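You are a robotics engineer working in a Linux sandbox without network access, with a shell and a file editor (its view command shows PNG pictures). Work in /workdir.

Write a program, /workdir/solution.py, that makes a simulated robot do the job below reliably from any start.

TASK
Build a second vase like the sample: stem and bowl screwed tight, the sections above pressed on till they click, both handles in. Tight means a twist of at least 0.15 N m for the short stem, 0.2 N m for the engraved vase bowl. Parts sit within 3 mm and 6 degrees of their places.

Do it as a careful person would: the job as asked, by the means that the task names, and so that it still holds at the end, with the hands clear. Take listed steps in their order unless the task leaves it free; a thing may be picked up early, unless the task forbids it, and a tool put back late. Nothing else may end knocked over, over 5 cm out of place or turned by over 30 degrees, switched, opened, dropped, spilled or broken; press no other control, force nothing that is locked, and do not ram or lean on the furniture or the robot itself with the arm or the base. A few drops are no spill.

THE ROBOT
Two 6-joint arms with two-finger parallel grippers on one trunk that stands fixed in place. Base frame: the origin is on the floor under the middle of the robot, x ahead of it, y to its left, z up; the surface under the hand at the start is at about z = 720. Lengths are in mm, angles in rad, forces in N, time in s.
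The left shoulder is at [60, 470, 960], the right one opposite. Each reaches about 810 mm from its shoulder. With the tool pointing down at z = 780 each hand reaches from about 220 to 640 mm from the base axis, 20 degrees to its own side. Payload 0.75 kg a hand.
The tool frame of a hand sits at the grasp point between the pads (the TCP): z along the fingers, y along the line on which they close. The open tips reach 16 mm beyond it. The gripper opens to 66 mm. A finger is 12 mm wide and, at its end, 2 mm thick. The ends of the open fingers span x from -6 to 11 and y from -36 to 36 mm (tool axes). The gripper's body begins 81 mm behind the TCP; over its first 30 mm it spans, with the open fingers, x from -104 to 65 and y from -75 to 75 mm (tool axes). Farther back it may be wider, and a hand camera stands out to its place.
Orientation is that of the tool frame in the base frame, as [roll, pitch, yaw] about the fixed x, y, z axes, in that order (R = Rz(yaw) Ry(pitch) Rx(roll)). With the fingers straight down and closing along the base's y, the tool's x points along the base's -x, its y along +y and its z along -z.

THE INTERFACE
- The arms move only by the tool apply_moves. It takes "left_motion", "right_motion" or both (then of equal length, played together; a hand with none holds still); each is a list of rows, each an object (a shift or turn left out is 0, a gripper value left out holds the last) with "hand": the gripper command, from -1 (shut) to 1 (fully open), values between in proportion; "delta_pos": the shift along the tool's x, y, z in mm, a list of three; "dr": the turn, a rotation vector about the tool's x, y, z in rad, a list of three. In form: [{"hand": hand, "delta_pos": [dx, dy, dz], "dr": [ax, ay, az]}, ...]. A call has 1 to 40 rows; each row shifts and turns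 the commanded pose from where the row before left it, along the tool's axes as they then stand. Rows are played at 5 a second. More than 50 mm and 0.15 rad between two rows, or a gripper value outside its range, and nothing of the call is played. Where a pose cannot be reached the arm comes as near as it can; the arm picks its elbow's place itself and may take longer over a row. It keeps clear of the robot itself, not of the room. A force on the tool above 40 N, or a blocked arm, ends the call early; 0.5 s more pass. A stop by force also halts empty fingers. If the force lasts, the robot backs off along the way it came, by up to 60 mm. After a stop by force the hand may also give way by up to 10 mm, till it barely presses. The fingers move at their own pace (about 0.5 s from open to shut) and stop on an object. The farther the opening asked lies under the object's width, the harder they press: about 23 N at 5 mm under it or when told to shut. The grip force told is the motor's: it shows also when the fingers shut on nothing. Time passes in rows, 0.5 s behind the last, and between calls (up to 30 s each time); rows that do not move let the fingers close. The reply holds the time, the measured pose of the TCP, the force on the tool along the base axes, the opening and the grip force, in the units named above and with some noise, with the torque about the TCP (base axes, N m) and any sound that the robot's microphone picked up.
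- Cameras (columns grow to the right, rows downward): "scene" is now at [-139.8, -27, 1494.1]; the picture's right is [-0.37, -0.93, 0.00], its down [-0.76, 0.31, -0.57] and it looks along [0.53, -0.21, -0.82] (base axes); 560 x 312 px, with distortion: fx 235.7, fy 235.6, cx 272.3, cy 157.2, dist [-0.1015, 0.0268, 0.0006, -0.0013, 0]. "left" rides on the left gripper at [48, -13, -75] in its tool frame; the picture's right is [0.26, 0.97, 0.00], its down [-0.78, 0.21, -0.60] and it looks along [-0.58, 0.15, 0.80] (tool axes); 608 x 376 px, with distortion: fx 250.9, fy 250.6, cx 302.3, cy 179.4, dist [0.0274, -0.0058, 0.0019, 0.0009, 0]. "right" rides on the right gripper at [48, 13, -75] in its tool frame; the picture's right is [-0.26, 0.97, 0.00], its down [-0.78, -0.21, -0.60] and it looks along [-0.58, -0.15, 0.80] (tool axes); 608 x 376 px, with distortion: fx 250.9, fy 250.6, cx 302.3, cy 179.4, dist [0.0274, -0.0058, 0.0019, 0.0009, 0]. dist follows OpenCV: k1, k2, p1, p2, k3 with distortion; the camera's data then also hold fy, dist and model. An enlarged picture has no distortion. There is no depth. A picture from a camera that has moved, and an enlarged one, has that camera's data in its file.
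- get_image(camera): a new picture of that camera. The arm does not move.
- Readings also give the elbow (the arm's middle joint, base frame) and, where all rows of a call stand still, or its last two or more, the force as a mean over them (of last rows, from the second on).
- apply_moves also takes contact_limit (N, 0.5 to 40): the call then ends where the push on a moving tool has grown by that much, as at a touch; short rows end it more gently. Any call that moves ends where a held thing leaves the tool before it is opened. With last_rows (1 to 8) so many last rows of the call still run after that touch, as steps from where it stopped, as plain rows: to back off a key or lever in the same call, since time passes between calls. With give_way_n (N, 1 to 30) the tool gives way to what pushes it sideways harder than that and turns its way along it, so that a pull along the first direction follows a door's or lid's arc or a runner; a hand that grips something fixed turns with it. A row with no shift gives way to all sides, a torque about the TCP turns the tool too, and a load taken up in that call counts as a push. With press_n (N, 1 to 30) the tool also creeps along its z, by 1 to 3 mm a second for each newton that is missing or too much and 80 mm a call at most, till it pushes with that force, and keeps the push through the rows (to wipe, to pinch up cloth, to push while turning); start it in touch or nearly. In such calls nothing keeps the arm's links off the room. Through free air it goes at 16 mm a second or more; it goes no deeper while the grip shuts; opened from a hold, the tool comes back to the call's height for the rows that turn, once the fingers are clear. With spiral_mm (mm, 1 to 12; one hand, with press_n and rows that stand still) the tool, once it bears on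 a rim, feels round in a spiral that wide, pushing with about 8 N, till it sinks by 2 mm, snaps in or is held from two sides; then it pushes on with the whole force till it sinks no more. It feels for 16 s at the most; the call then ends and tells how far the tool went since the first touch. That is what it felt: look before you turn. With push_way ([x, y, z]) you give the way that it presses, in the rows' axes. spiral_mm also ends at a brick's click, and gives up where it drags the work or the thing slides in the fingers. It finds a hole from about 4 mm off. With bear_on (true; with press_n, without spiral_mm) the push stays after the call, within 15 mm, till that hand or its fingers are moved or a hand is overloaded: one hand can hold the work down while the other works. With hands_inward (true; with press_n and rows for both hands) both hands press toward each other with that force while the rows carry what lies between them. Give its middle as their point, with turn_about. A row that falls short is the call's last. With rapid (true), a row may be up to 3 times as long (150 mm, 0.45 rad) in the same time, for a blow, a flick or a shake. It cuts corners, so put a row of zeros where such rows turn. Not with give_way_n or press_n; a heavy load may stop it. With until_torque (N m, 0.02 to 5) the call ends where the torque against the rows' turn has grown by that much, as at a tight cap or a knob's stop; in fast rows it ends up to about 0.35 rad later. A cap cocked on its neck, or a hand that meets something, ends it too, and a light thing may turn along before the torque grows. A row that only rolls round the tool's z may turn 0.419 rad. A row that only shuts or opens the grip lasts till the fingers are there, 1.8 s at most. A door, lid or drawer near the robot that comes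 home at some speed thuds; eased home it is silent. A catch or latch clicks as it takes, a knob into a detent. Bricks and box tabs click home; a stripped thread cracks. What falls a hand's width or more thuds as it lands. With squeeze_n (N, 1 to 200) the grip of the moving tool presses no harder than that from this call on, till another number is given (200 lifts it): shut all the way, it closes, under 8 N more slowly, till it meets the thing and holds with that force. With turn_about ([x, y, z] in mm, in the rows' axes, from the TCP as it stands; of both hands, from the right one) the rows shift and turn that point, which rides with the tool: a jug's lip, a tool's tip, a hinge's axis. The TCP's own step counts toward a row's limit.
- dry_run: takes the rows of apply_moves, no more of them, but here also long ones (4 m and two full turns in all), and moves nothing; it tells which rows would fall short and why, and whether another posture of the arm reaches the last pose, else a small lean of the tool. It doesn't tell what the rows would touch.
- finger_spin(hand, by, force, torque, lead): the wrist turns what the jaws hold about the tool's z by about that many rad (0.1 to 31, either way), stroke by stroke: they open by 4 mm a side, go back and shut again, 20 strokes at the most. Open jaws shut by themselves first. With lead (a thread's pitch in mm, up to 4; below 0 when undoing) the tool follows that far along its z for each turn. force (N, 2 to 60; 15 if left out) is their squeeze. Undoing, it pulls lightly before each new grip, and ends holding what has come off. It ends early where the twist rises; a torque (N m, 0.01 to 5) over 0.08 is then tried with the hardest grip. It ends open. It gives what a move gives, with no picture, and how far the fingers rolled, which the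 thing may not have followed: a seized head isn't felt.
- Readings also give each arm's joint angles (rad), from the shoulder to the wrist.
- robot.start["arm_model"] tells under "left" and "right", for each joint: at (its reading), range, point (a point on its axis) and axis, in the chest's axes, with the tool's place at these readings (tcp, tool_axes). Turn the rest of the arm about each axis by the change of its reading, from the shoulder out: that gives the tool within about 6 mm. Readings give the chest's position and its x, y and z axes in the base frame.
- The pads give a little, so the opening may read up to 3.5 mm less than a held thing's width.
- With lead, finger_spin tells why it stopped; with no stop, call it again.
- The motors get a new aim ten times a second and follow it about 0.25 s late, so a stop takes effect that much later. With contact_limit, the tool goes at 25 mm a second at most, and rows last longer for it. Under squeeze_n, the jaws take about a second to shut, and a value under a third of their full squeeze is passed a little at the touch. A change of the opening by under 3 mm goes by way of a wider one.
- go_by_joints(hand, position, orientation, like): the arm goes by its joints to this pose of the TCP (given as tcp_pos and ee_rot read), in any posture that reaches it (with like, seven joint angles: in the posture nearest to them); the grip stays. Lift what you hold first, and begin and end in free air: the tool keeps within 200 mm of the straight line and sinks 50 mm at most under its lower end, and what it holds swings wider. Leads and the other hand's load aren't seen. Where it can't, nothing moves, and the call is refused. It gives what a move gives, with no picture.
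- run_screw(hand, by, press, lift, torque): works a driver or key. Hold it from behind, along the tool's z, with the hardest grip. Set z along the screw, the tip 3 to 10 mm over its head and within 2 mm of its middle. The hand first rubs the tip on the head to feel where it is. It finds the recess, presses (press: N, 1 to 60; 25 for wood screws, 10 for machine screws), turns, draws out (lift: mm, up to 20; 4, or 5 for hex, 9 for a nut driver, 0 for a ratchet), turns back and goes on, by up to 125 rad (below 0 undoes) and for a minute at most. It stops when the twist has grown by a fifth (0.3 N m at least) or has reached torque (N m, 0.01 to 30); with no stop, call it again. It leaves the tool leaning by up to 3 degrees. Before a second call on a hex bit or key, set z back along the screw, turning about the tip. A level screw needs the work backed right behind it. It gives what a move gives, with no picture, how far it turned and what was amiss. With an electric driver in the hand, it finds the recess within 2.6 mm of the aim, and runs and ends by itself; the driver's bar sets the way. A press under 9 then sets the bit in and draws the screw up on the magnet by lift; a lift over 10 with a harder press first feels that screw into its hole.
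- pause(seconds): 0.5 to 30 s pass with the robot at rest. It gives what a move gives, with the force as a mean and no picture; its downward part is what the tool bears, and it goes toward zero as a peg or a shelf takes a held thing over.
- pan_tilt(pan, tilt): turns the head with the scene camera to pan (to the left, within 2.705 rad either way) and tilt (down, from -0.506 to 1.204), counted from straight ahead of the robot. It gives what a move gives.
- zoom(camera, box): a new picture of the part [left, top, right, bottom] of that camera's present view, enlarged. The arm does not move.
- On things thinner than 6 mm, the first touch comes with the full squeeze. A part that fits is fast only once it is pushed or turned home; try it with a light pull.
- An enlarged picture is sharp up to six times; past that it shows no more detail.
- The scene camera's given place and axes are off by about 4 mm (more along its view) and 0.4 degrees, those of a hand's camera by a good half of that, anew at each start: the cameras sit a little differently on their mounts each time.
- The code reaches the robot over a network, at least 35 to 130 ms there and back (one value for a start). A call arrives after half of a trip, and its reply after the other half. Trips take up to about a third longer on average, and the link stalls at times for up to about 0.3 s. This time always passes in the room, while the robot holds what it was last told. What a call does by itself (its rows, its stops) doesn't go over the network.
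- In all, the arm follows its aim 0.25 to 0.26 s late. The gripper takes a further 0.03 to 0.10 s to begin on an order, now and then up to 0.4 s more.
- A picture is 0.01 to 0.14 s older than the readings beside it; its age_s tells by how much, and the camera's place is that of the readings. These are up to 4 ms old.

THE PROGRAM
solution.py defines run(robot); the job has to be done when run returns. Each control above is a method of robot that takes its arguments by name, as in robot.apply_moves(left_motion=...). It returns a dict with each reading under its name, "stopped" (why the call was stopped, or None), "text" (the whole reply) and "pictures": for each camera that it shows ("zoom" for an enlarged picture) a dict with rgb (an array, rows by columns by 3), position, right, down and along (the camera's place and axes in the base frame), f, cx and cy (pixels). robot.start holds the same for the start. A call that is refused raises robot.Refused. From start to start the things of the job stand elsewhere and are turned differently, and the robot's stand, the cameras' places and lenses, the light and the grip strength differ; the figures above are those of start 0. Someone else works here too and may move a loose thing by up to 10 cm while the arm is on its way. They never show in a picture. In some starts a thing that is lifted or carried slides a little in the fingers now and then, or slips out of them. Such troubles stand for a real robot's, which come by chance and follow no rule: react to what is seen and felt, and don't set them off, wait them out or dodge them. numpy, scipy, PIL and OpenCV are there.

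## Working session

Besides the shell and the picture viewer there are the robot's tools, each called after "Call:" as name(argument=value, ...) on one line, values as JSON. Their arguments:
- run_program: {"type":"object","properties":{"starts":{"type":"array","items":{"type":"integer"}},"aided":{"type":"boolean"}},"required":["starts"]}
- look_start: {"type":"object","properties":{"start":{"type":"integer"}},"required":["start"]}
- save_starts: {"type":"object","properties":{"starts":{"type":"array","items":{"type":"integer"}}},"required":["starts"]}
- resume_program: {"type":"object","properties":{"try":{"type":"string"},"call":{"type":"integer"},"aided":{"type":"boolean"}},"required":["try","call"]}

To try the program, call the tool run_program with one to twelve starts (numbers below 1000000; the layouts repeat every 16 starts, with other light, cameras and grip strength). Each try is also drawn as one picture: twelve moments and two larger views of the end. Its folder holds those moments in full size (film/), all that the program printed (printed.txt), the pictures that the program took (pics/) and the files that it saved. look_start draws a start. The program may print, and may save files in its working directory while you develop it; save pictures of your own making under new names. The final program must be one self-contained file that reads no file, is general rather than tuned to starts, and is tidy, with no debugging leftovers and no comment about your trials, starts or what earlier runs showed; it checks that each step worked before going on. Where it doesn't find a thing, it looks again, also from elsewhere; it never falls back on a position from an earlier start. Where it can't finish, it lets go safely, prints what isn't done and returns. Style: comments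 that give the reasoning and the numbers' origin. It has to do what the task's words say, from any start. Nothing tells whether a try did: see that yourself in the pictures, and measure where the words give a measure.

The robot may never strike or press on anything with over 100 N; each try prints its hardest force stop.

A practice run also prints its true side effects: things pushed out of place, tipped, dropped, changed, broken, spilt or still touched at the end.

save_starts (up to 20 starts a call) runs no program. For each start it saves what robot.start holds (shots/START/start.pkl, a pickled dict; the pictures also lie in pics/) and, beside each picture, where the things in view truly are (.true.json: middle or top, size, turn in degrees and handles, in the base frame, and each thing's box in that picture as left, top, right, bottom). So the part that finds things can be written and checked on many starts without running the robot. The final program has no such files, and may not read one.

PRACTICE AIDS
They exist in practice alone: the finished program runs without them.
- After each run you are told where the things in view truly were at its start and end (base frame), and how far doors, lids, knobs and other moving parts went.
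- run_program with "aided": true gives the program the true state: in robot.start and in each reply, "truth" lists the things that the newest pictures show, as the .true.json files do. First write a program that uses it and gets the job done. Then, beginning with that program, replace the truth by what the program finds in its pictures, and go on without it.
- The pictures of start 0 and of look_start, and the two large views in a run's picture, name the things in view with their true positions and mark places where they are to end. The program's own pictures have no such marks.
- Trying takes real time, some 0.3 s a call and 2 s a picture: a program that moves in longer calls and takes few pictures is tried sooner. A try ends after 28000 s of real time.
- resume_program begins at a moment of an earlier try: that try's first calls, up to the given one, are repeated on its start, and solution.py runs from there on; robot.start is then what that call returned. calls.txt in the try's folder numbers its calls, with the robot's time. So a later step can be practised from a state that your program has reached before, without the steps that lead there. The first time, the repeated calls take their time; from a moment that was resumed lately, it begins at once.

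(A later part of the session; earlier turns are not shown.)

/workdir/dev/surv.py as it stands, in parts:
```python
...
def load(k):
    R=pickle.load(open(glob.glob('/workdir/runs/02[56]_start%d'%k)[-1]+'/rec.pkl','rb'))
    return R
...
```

Call:
run_program(starts=[87,98,99,100,101,102,103,104,105,106,107,108], aided=false)

```text
start 87: the program ran to its end; ended at 1552 s after 853 calls; force stops 0; side effects: none; picture: runs/040_start87/film.png
truly, at the start (base frame, mm): vase foot middle [397.0, 107.0, 741.0], turned 58.0 degrees; black foot bead middle [490.0, 86.0, 725.0], turned 131.0 degrees; scroll handle middle [345.0, -68.0, 773.0], turned -101.0 degrees; scroll handle middle [290.0, -58.0, 773.0], turned -101.0 degrees; short stem middle [263.0, 46.0, 740.0], turned -37.0 degrees; engraved vase bowl middle [465.0, -10.0, 748.0], turned -42.0 degrees; copper band middle [279.0, 235.0, 731.0], turned 143.0 degrees; lugged shoulder middle [382.0, 458.0, 745.0], turned 88.0 degrees; copper collar middle [330.0, 356.0, 730.0], turned 100.0 degrees; black neck middle [425.0, 195.0, 741.0], turned -110.0 degrees; round knop middle [286.0, 106.0, 734.0], turned -37.0 degrees; fluted mouth middle [414.0, 284.0, 743.0], turned 3.0 degrees; sample vase middle [455.0, -165.0, 864.0], turned -90.0 degrees; handle block middle [319.0, -56.0, 732.0], turned -11.0 degrees; sample sign middle [375.0, -185.0, 733.0], turned -90.0 degrees; spanner middle [570.0, 250.0, 725.0], turned -85.0 degrees
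truly, at the end (base frame, mm): vase foot middle [344.0, 88.0, 741.0], turned 47.0 degrees; black foot bead middle [344.0, 88.0, 747.0], turned 110.0 degrees; scroll handle middle [360.0, 124.0, 905.0], turned 65.0 degrees; scroll handle middle [327.0, 53.0, 905.0], turned -115.0 degrees; short stem middle [344.0, 88.0, 772.0], turned -92.0 degrees; engraved vase bowl middle [344.0, 88.0, 810.0], turned -11.0 degrees; copper band middle [344.0, 88.0, 843.0], turned -41.0 degrees; lugged shoulder middle [344.0, 88.0, 873.0], turned -115.0 degrees; copper collar middle [344.0, 88.0, 902.0], turned -114.0 degrees; black neck middle [344.0, 88.0, 927.0], turned 38.0 degrees; round knop middle [344.0, 88.0, 956.0], turned 95.0 degrees; fluted mouth middle [344.0, 88.0, 986.0], turned 155.0 degrees
Trouble: the fingers stopped at 56 mm instead of 52
The vase is built.

start 98: the program ran to its end; ended at 1480 s after 738 calls; force stops 0; side effects: none; picture: runs/040_start98/film.png
truly, at the start (base frame, mm): vase foot middle [522.0, 40.0, 741.0], turned -105.0 degrees; black foot bead middle [336.0, -266.0, 725.0], turned 67.0 degrees; scroll handle middle [439.0, -132.0, 773.0], turned -117.0 degrees; scroll handle middle [389.0, -107.0, 773.0], turned -117.0 degrees; short stem middle [407.0, 40.0, 740.0], turned -83.0 degrees; engraved vase bowl middle [532.0, -89.0, 748.0], turned -120.0 degrees; copper band middle [323.0, 73.0, 731.0], turned -84.0 degrees; lugged shoulder middle [374.0, 284.0, 745.0], turned 25.0 degrees; copper collar middle [436.0, -21.0, 730.0], turned -113.0 degrees; black neck middle [563.0, 345.0, 741.0], turned -119.0 degrees; round knop middle [463.0, 211.0, 734.0], turned -129.0 degrees; fluted mouth middle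 [321.0, 197.0, 743.0], turned -87.0 degrees; handle block middle [418.0, -113.0, 732.0], turned -27.0 degrees; sample vase middle [555.0, -215.0, 864.0], turned -90.0 degrees; spanner middle [670.0, 200.0, 725.0], turned -85.0 degrees; sample sign middle [475.0, -235.0, 733.0], turned -90.0 degrees
truly, at the end (base frame, mm): vase foot middle [343.0, 97.0, 741.0], turned 68.0 degrees; black foot bead middle [343.0, 96.0, 747.0], turned 109.0 degrees; scroll handle middle [439.0, -132.0, 773.0], turned -117.0 degrees; scroll handle middle [389.0, -107.0, 773.0], turned -117.0 degrees; short stem middle [343.0, 97.0, 772.0], turned 126.0 degrees; engraved vase bowl middle [343.0, 97.0, 810.0], turned -101.0 degrees; copper band middle [343.0, 97.0, 843.0], turned -83.0 degrees; lugged shoulder middle [343.0, 97.0, 873.0], turned 64.0 degrees; copper collar middle [343.0, 97.0, 902.0], turned -74.0 degrees; black neck middle [343.0, 97.0, 927.0], turned -155.0 degrees; round knop middle [343.0, 97.0, 956.0], turned -150.0 degrees; fluted mouth middle [355.0, 165.0, 738.0], turned -113.0 degrees
Trouble: the fingers stopped at 0 mm instead of 35
Trouble: something is in the way of the left hand
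Trouble: the mouth is not where it was
Trouble: no hand gets at the mouth
Trouble: no hand gets at the mouth
Trouble: no hand gets at the mouth
Trouble: no hand gets at the mouth
Trouble: no hand gets at the mouth
Trouble: no hand gets at the mouth
Trouble: no hand gets at the mouth
Trouble: no hand gets at the mouth
Trouble: no hand gets at the mouth
Not done: put on the mouth; put in the first handle; put in the second handle; put the block back; check the vase

start 99: the program ran to its end; ended at 1452 s after 788 calls; force stops 0; side effects: none; picture: runs/040_start99/film.png
truly, at the start (base frame, mm): vase foot middle [514.0, 129.0, 741.0], turned -98.0 degrees; black foot bead middle [309.0, 87.0, 725.0], turned -171.0 degrees; scroll handle middle [357.0, -77.0, 773.0], turned -113.0 degrees; scroll handle middle [306.0, -54.0, 773.0], turned -113.0 degrees; short stem middle [265.0, 186.0, 740.0], turned -132.0 degrees; engraved vase bowl middle [326.0, -204.0, 748.0], turned -176.0 degrees; copper band middle [424.0, 104.0, 731.0], turned -172.0 degrees; lugged shoulder middle [387.0, 238.0, 745.0], turned 10.0 degrees; copper collar middle [516.0, 311.0, 730.0], turned 99.0 degrees; black neck middle [512.0, 56.0, 741.0], turned -65.0 degrees; round knop middle [437.0, 35.0, 734.0], turned -18.0 degrees; fluted mouth middle [357.0, 367.0, 743.0], turned -163.0 degrees; sample vase middle [505.0, -165.0, 864.0], turned -90.0 degrees; handle block middle [334.0, -59.0, 732.0], turned -23.0 degrees; sample sign middle [425.0, -185.0, 733.0], turned -90.0 degrees; hammer middle [660.0, -30.0, 736.0], turned -82.0 degrees
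truly, at the end (base frame, mm): vase foot middle [293.0, 111.0, 741.0], turned -88.0 degrees; black foot bead middle [293.0, 111.0, 747.0], turned -144.0 degrees; scroll handle middle [298.0, 150.0, 905.0], turned 82.0 degrees; scroll handle middle [288.0, 72.0, 905.0], turned -98.0 degrees; short stem middle [293.0, 111.0, 772.0], turned -139.0 degrees; engraved vase bowl middle [293.0, 111.0, 810.0], turned 145.0 degrees; copper band middle [293.0, 111.0, 843.0], turned 9.0 degrees; lugged shoulder middle [293.0, 111.0, 873.0], turned 82.0 degrees; copper collar middle [293.0, 111.0, 902.0], turned -111.0 degrees; black neck middle [293.0, 111.0, 927.0], turned 116.0 degrees; round knop middle [293.0, 111.0, 956.0], turned 88.0 degrees; fluted mouth middle [293.0, 111.0, 986.0], turned -8.0 degrees
The vase is built.

start 100: the program ran to its end; ended at 1429 s after 730 calls; force stops 0; side effects: none; picture: runs/040_start100/film.png
truly, at the start (base frame, mm): vase foot middle [542.0, -60.0, 741.0], turned -98.0 degrees; black foot bead middle [369.0, -150.0, 725.0], turned 7.0 degrees; scroll handle middle [412.0, -259.0, 773.0], turned -68.0 degrees; scroll handle middle [360.0, -280.0, 773.0], turned -68.0 degrees; short stem middle [472.0, 12.0, 740.0], turned 69.0 degrees; engraved vase bowl middle [523.0, -163.0, 748.0], turned -157.0 degrees; copper band middle [460.0, 148.0, 731.0], turned -164.0 degrees; lugged shoulder middle [564.0, 64.0, 745.0], turned 175.0 degrees; copper collar middle [583.0, 152.0, 730.0], turned -131.0 degrees; black neck middle [342.0, 173.0, 741.0], turned 10.0 degrees; round knop middle [444.0, -106.0, 734.0], turned 89.0 degrees; fluted mouth middle [423.0, 284.0, 743.0], turned 82.0 degrees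; handle block middle [383.0, -263.0, 732.0], turned 22.0 degrees; sample vase middle [555.0, -315.0, 864.0], turned -90.0 degrees; sample sign middle [475.0, -335.0, 733.0], turned -90.0 degrees; hammer middle [710.0, -180.0, 736.0], turned -82.0 degrees
truly, at the end (base frame, mm): vase foot middle [369.0, 106.0, 741.0], turned -24.0 degrees; black foot bead middle [369.0, 105.0, 747.0], turned -135.0 degrees; scroll handle middle [352.0, 71.0, 905.0], turned -117.0 degrees; scroll handle middle [387.0, 140.0, 905.0], turned 63.0 degrees; short stem middle [369.0, 106.0, 772.0], turned 105.0 degrees; engraved vase bowl middle [369.0, 106.0, 810.0], turned 35.0 degrees; copper band middle [369.0, 106.0, 843.0], turned -90.0 degrees; lugged shoulder middle [369.0, 106.0, 873.0], turned -117.0 degrees; copper collar middle [369.0, 106.0, 902.0], turned 31.0 degrees; black neck middle [369.0, 106.0, 927.0], turned 175.0 degrees; round knop middle [369.0, 106.0, 956.0], turned 26.0 degrees; fluted mouth middle [369.0, 106.0, 986.0], turned -117.0 degrees; sample vase middle [555.0, -315.0, 864.0], turned -90.0 degrees; handle block middle [387.0, -263.0, 732.0], turned 22.0 degrees; sample sign middle [475.0, -335.0, 733.0], turned -90.0 degrees
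The vase is built.

start 101: the program ran to its end; ended at 1736 s after 906 calls; force stops 0; side effects: none; picture: runs/040_start101/film.png
truly, at the start (base frame, mm): vase foot middle [481.0, 83.0, 741.0], turned 111.0 degrees; black foot bead middle [394.0, -99.0, 725.0], turned 18.0 degrees; scroll handle middle [439.0, -17.0, 773.0], turned -74.0 degrees; scroll handle middle [385.0, -32.0, 773.0], turned -74.0 degrees; short stem middle [373.0, 114.0, 740.0], turned 153.0 degrees; engraved vase bowl middle [514.0, 314.0, 748.0], turned 9.0 degrees; copper band middle [269.0, 177.0, 731.0], turned 57.0 degrees; lugged shoulder middle [417.0, 272.0, 745.0], turned -104.0 degrees; copper collar middle [509.0, 230.0, 730.0], turned -83.0 degrees; black neck middle [405.0, 361.0, 741.0], turned -127.0 degrees; round knop middle [290.0, 284.0, 734.0], turned -80.0 degrees; fluted mouth middle [300.0, 406.0, 743.0], turned -80.0 degrees; handle block middle [410.0, -18.0, 732.0], turned 16.0 degrees; sample vase middle [505.0, -165.0, 864.0], turned -90.0 degrees; sample sign middle [425.0, -185.0, 733.0], turned -90.0 degrees; spanner middle [620.0, 250.0, 725.0], turned -85.0 degrees
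truly, at the end (base frame, mm): vase foot middle [274.0, 49.0, 741.0], turned 123.0 degrees; black foot bead middle [274.0, 49.0, 747.0], turned 24.0 degrees; scroll handle middle [265.0, 12.0, 905.0], turned -103.0 degrees; scroll handle middle [283.0, 87.0, 905.0], turned 77.0 degrees; short stem middle [274.0, 49.0, 772.0], turned 121.0 degrees; engraved vase bowl middle [274.0, 49.0, 810.0], turned 56.0 degrees; copper band middle [274.0, 49.0, 843.0], turned -128.0 degrees; lugged shoulder middle [274.0, 49.0, 873.0], turned 77.0 degrees; copper collar middle [274.0, 49.0, 902.0], turned 64.0 degrees; black neck middle [274.0, 49.0, 927.0], turned 20.0 degrees; round knop middle [274.0, 49.0, 956.0], turned 81.0 degrees; fluted mouth middle [274.0, 49.0, 986.0], turned -15.0 degrees
Trouble: the left hand lost its load
Trouble: the mouth is not where it was
Trouble: the left arm stopped: stopped in row 32 (left hand): the held thing left the tool; the commanded pose is now the measured one
Trouble: the handle stands 2.5 mm over its seat
The vase is built.

start 102: the program ran to its end; ended at 1602 s after 783 calls; force stops 0; side effects: none; picture: runs/040_start102/film.png
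truly, at the start (base frame, mm): vase foot middle [422.0, -29.0, 741.0], turned -85.0 degrees; black foot bead middle [399.0, -195.0, 725.0], turned -94.0 degrees; scroll handle middle [322.0, -221.0, 773.0], turned -76.0 degrees; scroll handle middle [268.0, -235.0, 773.0], turned -76.0 degrees; short stem middle [283.0, 6.0, 740.0], turned -4.0 degrees; engraved vase bowl middle [420.0, -127.0, 748.0], turned 86.0 degrees; copper band middle [312.0, -127.0, 731.0], turned 6.0 degrees; lugged shoulder middle [381.0, 164.0, 745.0], turned 25.0 degrees; copper collar middle [319.0, -50.0, 730.0], turned 99.0 degrees; black neck middle [389.0, 39.0, 741.0], turned -113.0 degrees; round knop middle [224.0, -66.0, 734.0], turned -141.0 degrees; fluted mouth middle [276.0, 149.0, 743.0], turned 166.0 degrees; sample vase middle [453.0, -320.0, 865.0], turned -90.0 degrees; sample sign middle [375.0, -335.0, 733.0], turned -90.0 degrees; handle block middle [293.0, -221.0, 732.0], turned 14.0 degrees; hammer middle [610.0, -180.0, 736.0], turned -82.0 degrees
truly, at the end (base frame, mm): vase foot middle [295.0, 113.0, 741.0], turned -38.0 degrees; black foot bead middle [295.0, 113.0, 747.0], turned 129.0 degrees; scroll handle middle [289.0, 75.0, 905.0], turned -98.0 degrees; scroll handle middle [301.0, 151.0, 905.0], turned 81.0 degrees; short stem middle [295.0, 113.0, 772.0], turned 6.0 degrees; engraved vase bowl middle [295.0, 113.0, 810.0], turned -130.0 degrees; copper band middle [295.0, 113.0, 843.0], turned 11.0 degrees; lugged shoulder middle [295.0, 113.0, 873.0], turned 81.0 degrees; copper collar middle [295.0, 113.0, 902.0], turned -61.0 degrees; black neck middle [295.0, 113.0, 927.0], turned 82.0 degrees; round knop middle [295.0, 113.0, 956.0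], turned -81.0 degrees; fluted mouth middle [295.0, 113.0, 986.0], turned -99.0 degrees; sample vase middle [455.0, -315.0, 864.0], turned -90.0 degrees; sample sign middle [375.0, -335.0, 733.0], turned -90.0 degrees; empty sachet middle [511.0, 552.0, 721.0], its own corners [[512.0, 591.0, 722.0], [504.0, 510.0, 721.0], [549.0, 560.0, 720.0], [549.0, 560.0, 720.0]], 100% lying open; handle block middle [294.0, -221.0, 732.0], turned 14.0 degrees
The vase is built.

start 103: the program ran to its end; ended at 1643 s after 837 calls; force stops 0; side effects: none; picture: runs/040_start103/film.png
truly, at the start (base frame, mm): vase foot middle [397.0, 107.0, 741.0], turned 58.0 degrees; black foot bead middle [490.0, 86.0, 725.0], turned 131.0 degrees; scroll handle middle [345.0, -68.0, 773.0], turned -101.0 degrees; scroll handle middle [290.0, -58.0, 773.0], turned -101.0 degrees; short stem middle [263.0, 46.0, 740.0], turned -37.0 degrees; engraved vase bowl middle [465.0, -10.0, 748.0], turned -42.0 degrees; copper band middle [279.0, 235.0, 731.0], turned 143.0 degrees; lugged shoulder middle [382.0, 458.0, 745.0], turned 88.0 degrees; copper collar middle [330.0, 356.0, 730.0], turned 100.0 degrees; black neck middle [425.0, 195.0, 741.0], turned -110.0 degrees; round knop middle [286.0, 106.0, 734.0], turned -37.0 degrees; fluted mouth middle [414.0, 284.0, 743.0], turned 3.0 degrees; handle block middle [319.0, -56.0, 732.0], turned -11.0 degrees; sample vase middle [455.0, -165.0, 864.0], turned -90.0 degrees; spanner middle [570.0, 250.0, 725.0], turned -85.0 degrees; sample sign middle [375.0, -185.0, 733.0], turned -90.0 degrees
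truly, at the end (base frame, mm): vase foot middle [321.0, 101.0, 741.0], turned 103.0 degrees; black foot bead middle [321.0, 100.0, 747.0], turned 157.0 degrees; scroll handle middle [336.0, 137.0, 905.0], turned 67.0 degrees; scroll handle middle [306.0, 66.0, 905.0], turned -113.0 degrees; short stem middle [321.0, 101.0, 772.0], turned -116.0 degrees; engraved vase bowl middle [321.0, 101.0, 810.0], turned -68.0 degrees; copper band middle [321.0, 101.0, 843.0], turned -55.0 degrees; lugged shoulder middle [321.0, 101.0, 873.0], turned -113.0 degrees; copper collar middle [321.0, 101.0, 902.0], turned -106.0 degrees; black neck middle [321.0, 101.0, 927.0], turned 56.0 degrees; round knop middle [321.0, 101.0, 956.0], turned 176.0 degrees; fluted mouth middle [321.0, 101.0, 986.0], turned 157.0 degrees
Trouble: the left hand lost its load
Trouble: the bowl is not where it was
The vase is built.

start 104: the program ran to its end; ended at 1303 s after 689 calls; force stops 0; side effects: none; picture: runs/040_start104/film.png
truly, at the start (base frame, mm): vase foot middle [487.0, 88.0, 741.0], turned 175.0 degrees; black foot bead middle [445.0, -11.0, 725.0], turned 63.0 degrees; scroll handle middle [400.0, -97.0, 773.0], turned -89.0 degrees; scroll handle middle [344.0, -99.0, 773.0], turned -89.0 degrees; short stem middle [318.0, 49.0, 740.0], turned 122.0 degrees; engraved vase bowl middle [580.0, 238.0, 748.0], turned 124.0 degrees; copper band middle [377.0, 254.0, 731.0], turned -149.0 degrees; lugged shoulder middle [464.0, 341.0, 745.0], turned 2.0 degrees; copper collar middle [507.0, 253.0, 730.0], turned 3.0 degrees; black neck middle [558.0, 313.0, 741.0], turned -14.0 degrees; round knop middle [412.0, 135.0, 734.0], turned -158.0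 degrees; fluted mouth middle [447.0, 442.0, 743.0], turned -94.0 degrees; handle block middle [372.0, -91.0, 732.0], turned 1.0 degrees; sample vase middle [555.0, -165.0, 864.0], turned -90.0 degrees; spanner middle [670.0, 250.0, 725.0], turned -85.0 degrees; sample sign middle [475.0, -185.0, 733.0], turned -90.0 degrees
truly, at the end (base frame, mm): vase foot middle [351.0, 103.0, 741.0], turned 167.0 degrees; black foot bead middle [351.0, 103.0, 747.0], turned 73.0 degrees; scroll handle middle [367.0, 138.0, 905.0], turned 64.0 degrees; scroll handle middle [334.0, 69.0, 905.0], turned -116.0 degrees; short stem middle [351.0, 103.0, 772.0], turned -144.0 degrees; engraved vase bowl middle [351.0, 103.0, 810.0], turned -136.0 degrees; copper band middle [351.0, 103.0, 843.0], turned 10.0 degrees; lugged shoulder middle [351.0, 103.0, 873.0], turned 64.0 degrees; copper collar middle [351.0, 103.0, 902.0], turned 163.0 degrees; black neck middle [351.0, 103.0, 927.0], turned 131.0 degrees; round knop middle [351.0, 103.0, 956.0], turned -60.0 degrees; fluted mouth middle [351.0, 103.0, 986.0], turned 64.0 degrees
The vase is built.

start 105: the program ran to its end; ended at 1416 s after 757 calls; force stops 0; side effects: none; picture: runs/040_start105/film.png
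truly, at the start (base frame, mm): vase foot middle [492.0, -8.0, 741.0], turned -171.0 degrees; black foot bead middle [347.0, 34.0, 725.0], turned -19.0 degrees; scroll handle middle [406.0, -139.0, 773.0], turned -76.0 degrees; scroll handle middle [351.0, -153.0, 773.0], turned -76.0 degrees; short stem middle [338.0, 100.0, 740.0], turned 7.0 degrees; engraved vase bowl middle [581.0, -91.0, 748.0], turned -170.0 degrees; copper band middle [562.0, 97.0, 731.0], turned -146.0 degrees; lugged shoulder middle [462.0, 230.0, 745.0], turned 137.0 degrees; copper collar middle [395.0, 110.0, 730.0], turned 171.0 degrees; black neck middle [508.0, 368.0, 741.0], turned 54.0 degrees; round knop middle [405.0, 52.0, 734.0], turned 80.0 degrees; fluted mouth middle [401.0, 331.0, 743.0], turned 122.0 degrees; sample vase middle [555.0, -215.0, 864.0], turned -90.0 degrees; handle block middle [377.0, -140.0, 732.0], turned 14.0 degrees; sample sign middle [475.0, -235.0, 733.0], turned -90.0 degrees; spanner middle [670.0, 200.0, 725.0], turned -85.0 degrees
truly, at the end (base frame, mm): vase foot middle [367.0, 114.0, 741.0], turned -76.0 degrees; black foot bead middle [368.0, 115.0, 747.0], turned 89.0 degrees; scroll handle middle [379.0, 151.0, 905.0], turned 72.0 degrees; scroll handle middle [356.0, 77.0, 905.0], turned -107.0 degrees; short stem middle [367.0, 114.0, 772.0], turned 50.0 degrees; engraved vase bowl middle [367.0, 114.0, 810.0], turned 22.0 degrees; copper band middle [367.0, 114.0, 843.0], turned 68.0 degrees; lugged shoulder middle [367.0, 114.0, 873.0], turned -108.0 degrees; copper collar middle [367.0, 114.0, 902.0], turned 9.0 degrees; black neck middle [367.0, 114.0, 927.0], turned -152.0 degrees; round knop middle [367.0, 114.0, 956.0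], turned -112.0 degrees; fluted mouth middle [367.0, 114.0, 986.0], turned -62.0 degrees
The vase is built.

start 106: the program ran to its end; ended at 1367 s after 717 calls; force stops 0; side effects: none; picture: runs/040_start106/film.png
truly, at the start (base frame, mm): vase foot middle [437.0, 90.0, 741.0], turned 53.0 degrees; black foot bead middle [239.0, 37.0, 725.0], turned 172.0 degrees; scroll handle middle [292.0, -97.0, 773.0], turned -82.0 degrees; scroll handle middle [237.0, -105.0, 773.0], turned -82.0 degrees; short stem middle [401.0, 187.0, 740.0], turned 153.0 degrees; engraved vase bowl middle [407.0, -30.0, 748.0], turned -25.0 degrees; copper band middle [282.0, 256.0, 731.0], turned 8.0 degrees; lugged shoulder middle [462.0, 316.0, 745.0], turned 24.0 degrees; copper collar middle [328.0, 141.0, 730.0], turned 117.0 degrees; black neck middle [253.0, 186.0, 741.0], turned -65.0 degrees; round knop middle [305.0, 52.0, 734.0], turned -128.0 degrees; fluted mouth middle [365.0, 432.0, 743.0], turned -55.0 degrees; sample vase middle [455.0, -165.0, 864.0], turned -90.0 degrees; handle block middle [264.0, -94.0, 732.0], turned 8.0 degrees; sample sign middle [375.0, -185.0, 733.0], turned -90.0 degrees; spanner middle [570.0, 250.0, 725.0], turned -85.0 degrees
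truly, at the end (base frame, mm): vase foot middle [379.0, 123.0, 741.0], turned 91.0 degrees; black foot bead middle [379.0, 123.0, 747.0], turned 154.0 degrees; scroll handle middle [395.0, 158.0, 905.0], turned 66.0 degrees; scroll handle middle [363.0, 88.0, 905.0], turned -115.0 degrees; short stem middle [379.0, 123.0, 772.0], turned -149.0 degrees; engraved vase bowl middle [379.0, 123.0, 810.0], turned 44.0 degrees; copper band middle [379.0, 123.0, 843.0], turned -152.0 degrees; lugged shoulder middle [379.0, 123.0, 873.0], turned -114.0 degrees; copper collar middle [379.0, 123.0, 902.0], turned -44.0 degrees; black neck middle [379.0, 123.0, 927.0], turned 44.0 degrees; round knop middle [379.0, 123.0, 956.0], turned 103.0 degrees; fluted mouth middle [379.0, 123.0, 986.0], turned 66.0 degrees; sample vase middle [455.0, -165.0, 864.0], turned -90.0 degrees
The vase is built.

start 107: the program ran to its end; ended at 1473 s after 745 calls; force stops 0; side effects: none; picture: runs/040_start107/film.png
truly, at the start (base frame, mm): vase foot middle [489.0, 54.0, 741.0], turned 155.0 degrees; black foot bead middle [419.0, -56.0, 725.0], turned 16.0 degrees; scroll handle middle [473.0, -171.0, 773.0], turned -101.0 degrees; scroll handle middle [419.0, -160.0, 773.0], turned -101.0 degrees; short stem middle [364.0, 46.0, 740.0], turned 151.0 degrees; engraved vase bowl middle [337.0, -75.0, 748.0], turned -80.0 degrees; copper band middle [321.0, 170.0, 731.0], turned -178.0 degrees; lugged shoulder middle [342.0, 297.0, 745.0], turned 166.0 degrees; copper collar middle [488.0, 253.0, 730.0], turned 162.0 degrees; black neck middle [425.0, 292.0, 741.0], turned -142.0 degrees; round knop middle [485.0, -60.0, 734.0], turned 23.0 degrees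; fluted mouth middle [436.0, 182.0, 743.0], turned 166.0 degrees; spanner middle [620.0, 150.0, 725.0], turned -85.0 degrees
truly, at the end (base frame, mm): vase foot middle [343.0, 118.0, 741.0], turned 178.0 degrees; black foot bead middle [343.0, 117.0, 747.0], turned -77.0 degrees; scroll handle middle [354.0, 155.0, 905.0], turned 74.0 degrees; scroll handle middle [332.0, 80.0, 905.0], turned -106.0 degrees; short stem middle [343.0, 118.0, 772.0], turned 162.0 degrees; engraved vase bowl middle [343.0, 118.0, 810.0], turned 24.0 degrees; copper band middle [343.0, 118.0, 843.0], turned 7.0 degrees; lugged shoulder middle [343.0, 118.0, 873.0], turned -106.0 degrees; copper collar middle [343.0, 118.0, 902.0], turned -52.0 degrees; black neck middle [343.0, 118.0, 927.0], turned 19.0 degrees; round knop middle [343.0, 118.0, 956.0], turned -56.0 degrees; fluted mouth middle [343.0, 118.0, 986.0], turned -61.0 degrees; sample vase middle [505.0, -265.0, 864.0], turned -90.0 degrees; sample sign middle [425.0, -285.0, 733.0], turned -90.0 degrees
The vase is built.

start 108: the program ran to its end; ended at 1428 s after 757 calls; force stops 0; side effects: none; picture: runs/040_start108/film.png
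truly, at the start (base frame, mm): vase foot middle [374.0, 132.0, 741.0], turned 11.0 degrees; black foot bead middle [288.0, 150.0, 725.0], turned 17.0 degrees; scroll handle middle [358.0, -103.0, 773.0], turned -107.0 degrees; scroll handle middle [304.0, -86.0, 773.0], turned -107.0 degrees; short stem middle [445.0, 243.0, 740.0], turned 109.0 degrees; engraved vase bowl middle [510.0, 185.0, 748.0], turned 2.0 degrees; copper band middle [306.0, 284.0, 731.0], turned -141.0 degrees; lugged shoulder middle [460.0, 442.0, 745.0], turned -176.0 degrees; copper collar middle [536.0, 301.0, 730.0], turned -131.0 degrees; black neck middle [325.0, 466.0, 741.0], turned -164.0 degrees; round knop middle [436.0, 354.0, 734.0], turned 30.0 degrees; fluted mouth middle [309.0, 371.0, 743.0], turned -94.0 degrees; handle block middle [333.0, -88.0, 732.0], turned -17.0 degrees; sample vase middle [505.0, -115.0, 864.0], turned -90.0 degrees; sample sign middle [425.0, -135.0, 733.0], turned -90.0 degrees; spanner middle [620.0, 300.0, 725.0], turned -85.0 degrees
truly, at the end (base frame, mm): vase foot middle [318.0, 97.0, 741.0], turned 46.0 degrees; black foot bead middle [317.0, 97.0, 747.0], turned 50.0 degrees; scroll handle middle [328.0, 134.0, 905.0], turned 75.0 degrees; scroll handle middle [307.0, 59.0, 905.0], turned -106.0 degrees; short stem middle [318.0, 97.0, 772.0], turned 96.0 degrees; engraved vase bowl middle [318.0, 97.0, 810.0], turned 58.0 degrees; copper band middle [318.0, 97.0, 843.0], turned 30.0 degrees; lugged shoulder middle [318.0, 97.0, 873.0], turned -105.0 degrees; copper collar middle [318.0, 97.0, 902.0], turned 16.0 degrees; black neck middle [318.0, 97.0, 927.0], turned -33.0 degrees; round knop middle [318.0, 97.0, 956.0], turned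 175.0 degrees; fluted mouth middle [318.0, 97.0, 986.0], turned 75.0 degrees
The vase is built.
```

```bash
cd /workdir; cmp solution.py runs/040_start108/solution.py && echo "same file as ran"; grep -c -i -E "truth|pickle|open\(|development" solution.py; grep -H -E "Trouble|Not done" runs/040_start*/printed.txt | sed 's/runs.040_//; s/.printed.txt//' | uniq -c | cut -c1-170
export OMP_NUM_THREADS=1; python3 - <<'E'
import glob,json,os,cv2,numpy as np
def tile(f,t):
    im=cv2.resize(cv2.imread(f),(380,235)); cv2.putText(im,t,(3,16),0,0.55,(0,255,255),2); return im
tiles=[tile(sorted(glob.glob(f'runs/040_start{s}/pics/*_zoom.png'))[-1],str(s)) for s in range(99,109)]
z=sorted(glob.glob('runs/040_start98/pics/*_zoom.png'))
hand=[f for f in z if json.load(open(f[:-3]+'json'))['position'][2]<1200]
tiles+=[tile(f,'98 '+os.path.basename(f)[:3]) for f in hand[-2:]]
cv2.imwrite('pics/last.png',np.vstack([np.hstack(tiles[i:i+4]) for i in range(0,12,4)]))
E
```

```text
same file as ran
0
      1 start101:Trouble: the left hand lost its load
      1 start101:Trouble: the mouth is not where it was
      1 start101:Trouble: the left arm stopped: stopped in row 32 (left hand): the held thing left the tool; the commanded pose is now the measured one
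      1 start101:Trouble: the handle stands 2.5 mm over its seat
      1 start103:Trouble: the left hand lost its load
      1 start103:Trouble: the bowl is not where it was
      1 start87:Trouble: the fingers stopped at 56 mm instead of 52
      1 start98:Trouble: the fingers stopped at 0 mm instead of 35
      1 start98:Trouble: something is in the way of the left hand
      1 start98:Trouble: the mouth is not where it was
      9 start98:Trouble: no hand gets at the mouth
      1 start98:Not done: put on the mouth; put in the first handle; put in the second handle; put the block back; check the vase
```

View /workdir/pics/last.png

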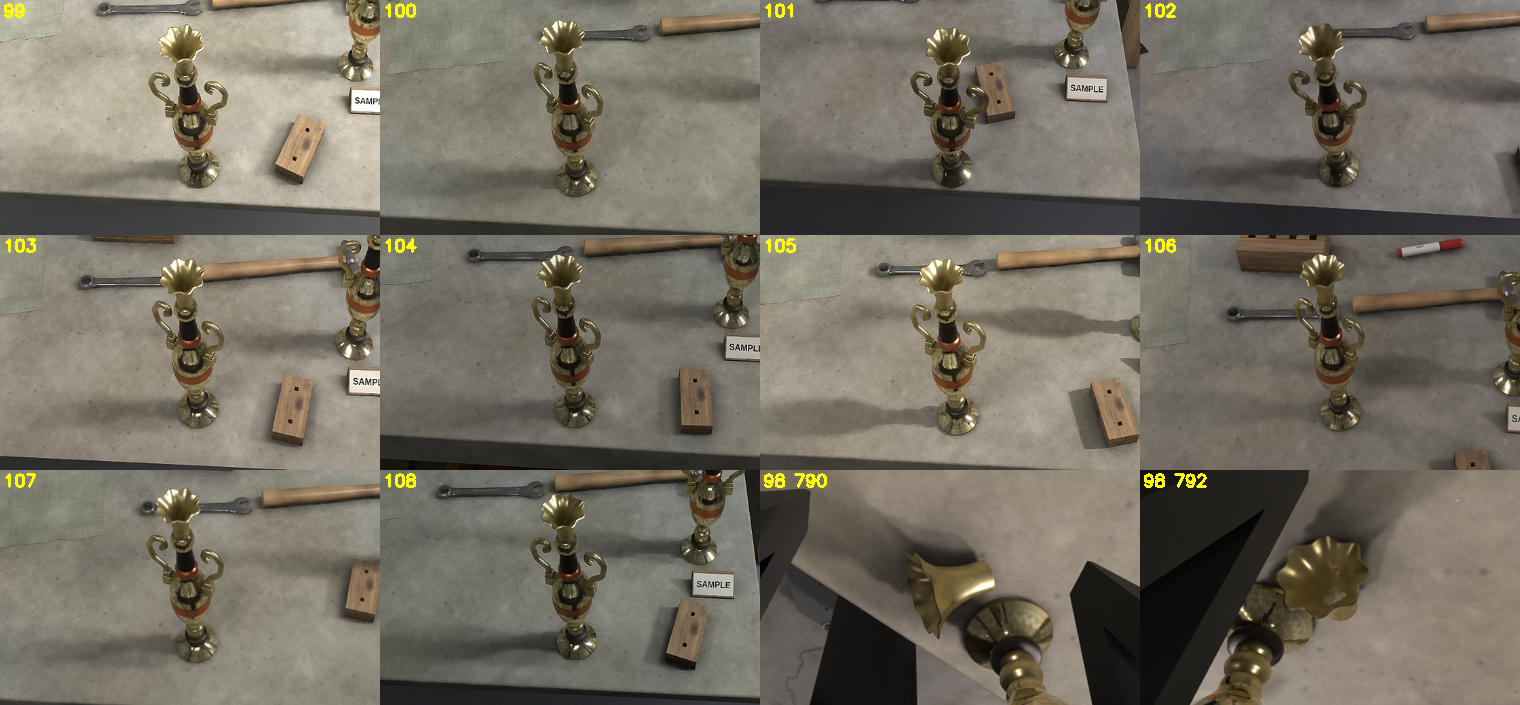

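View /workdir/runs/040_start98/film.png

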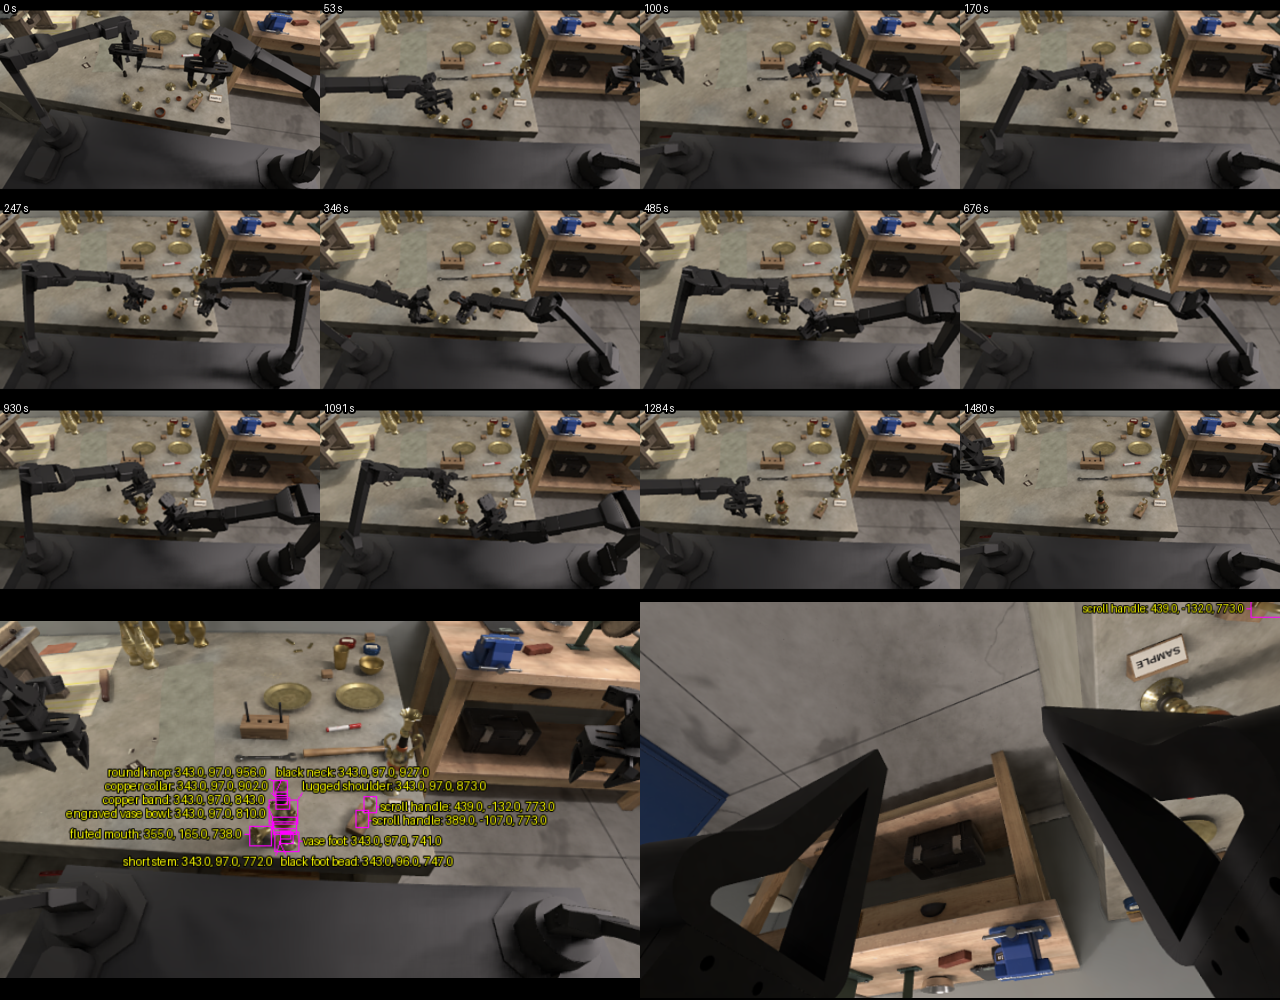

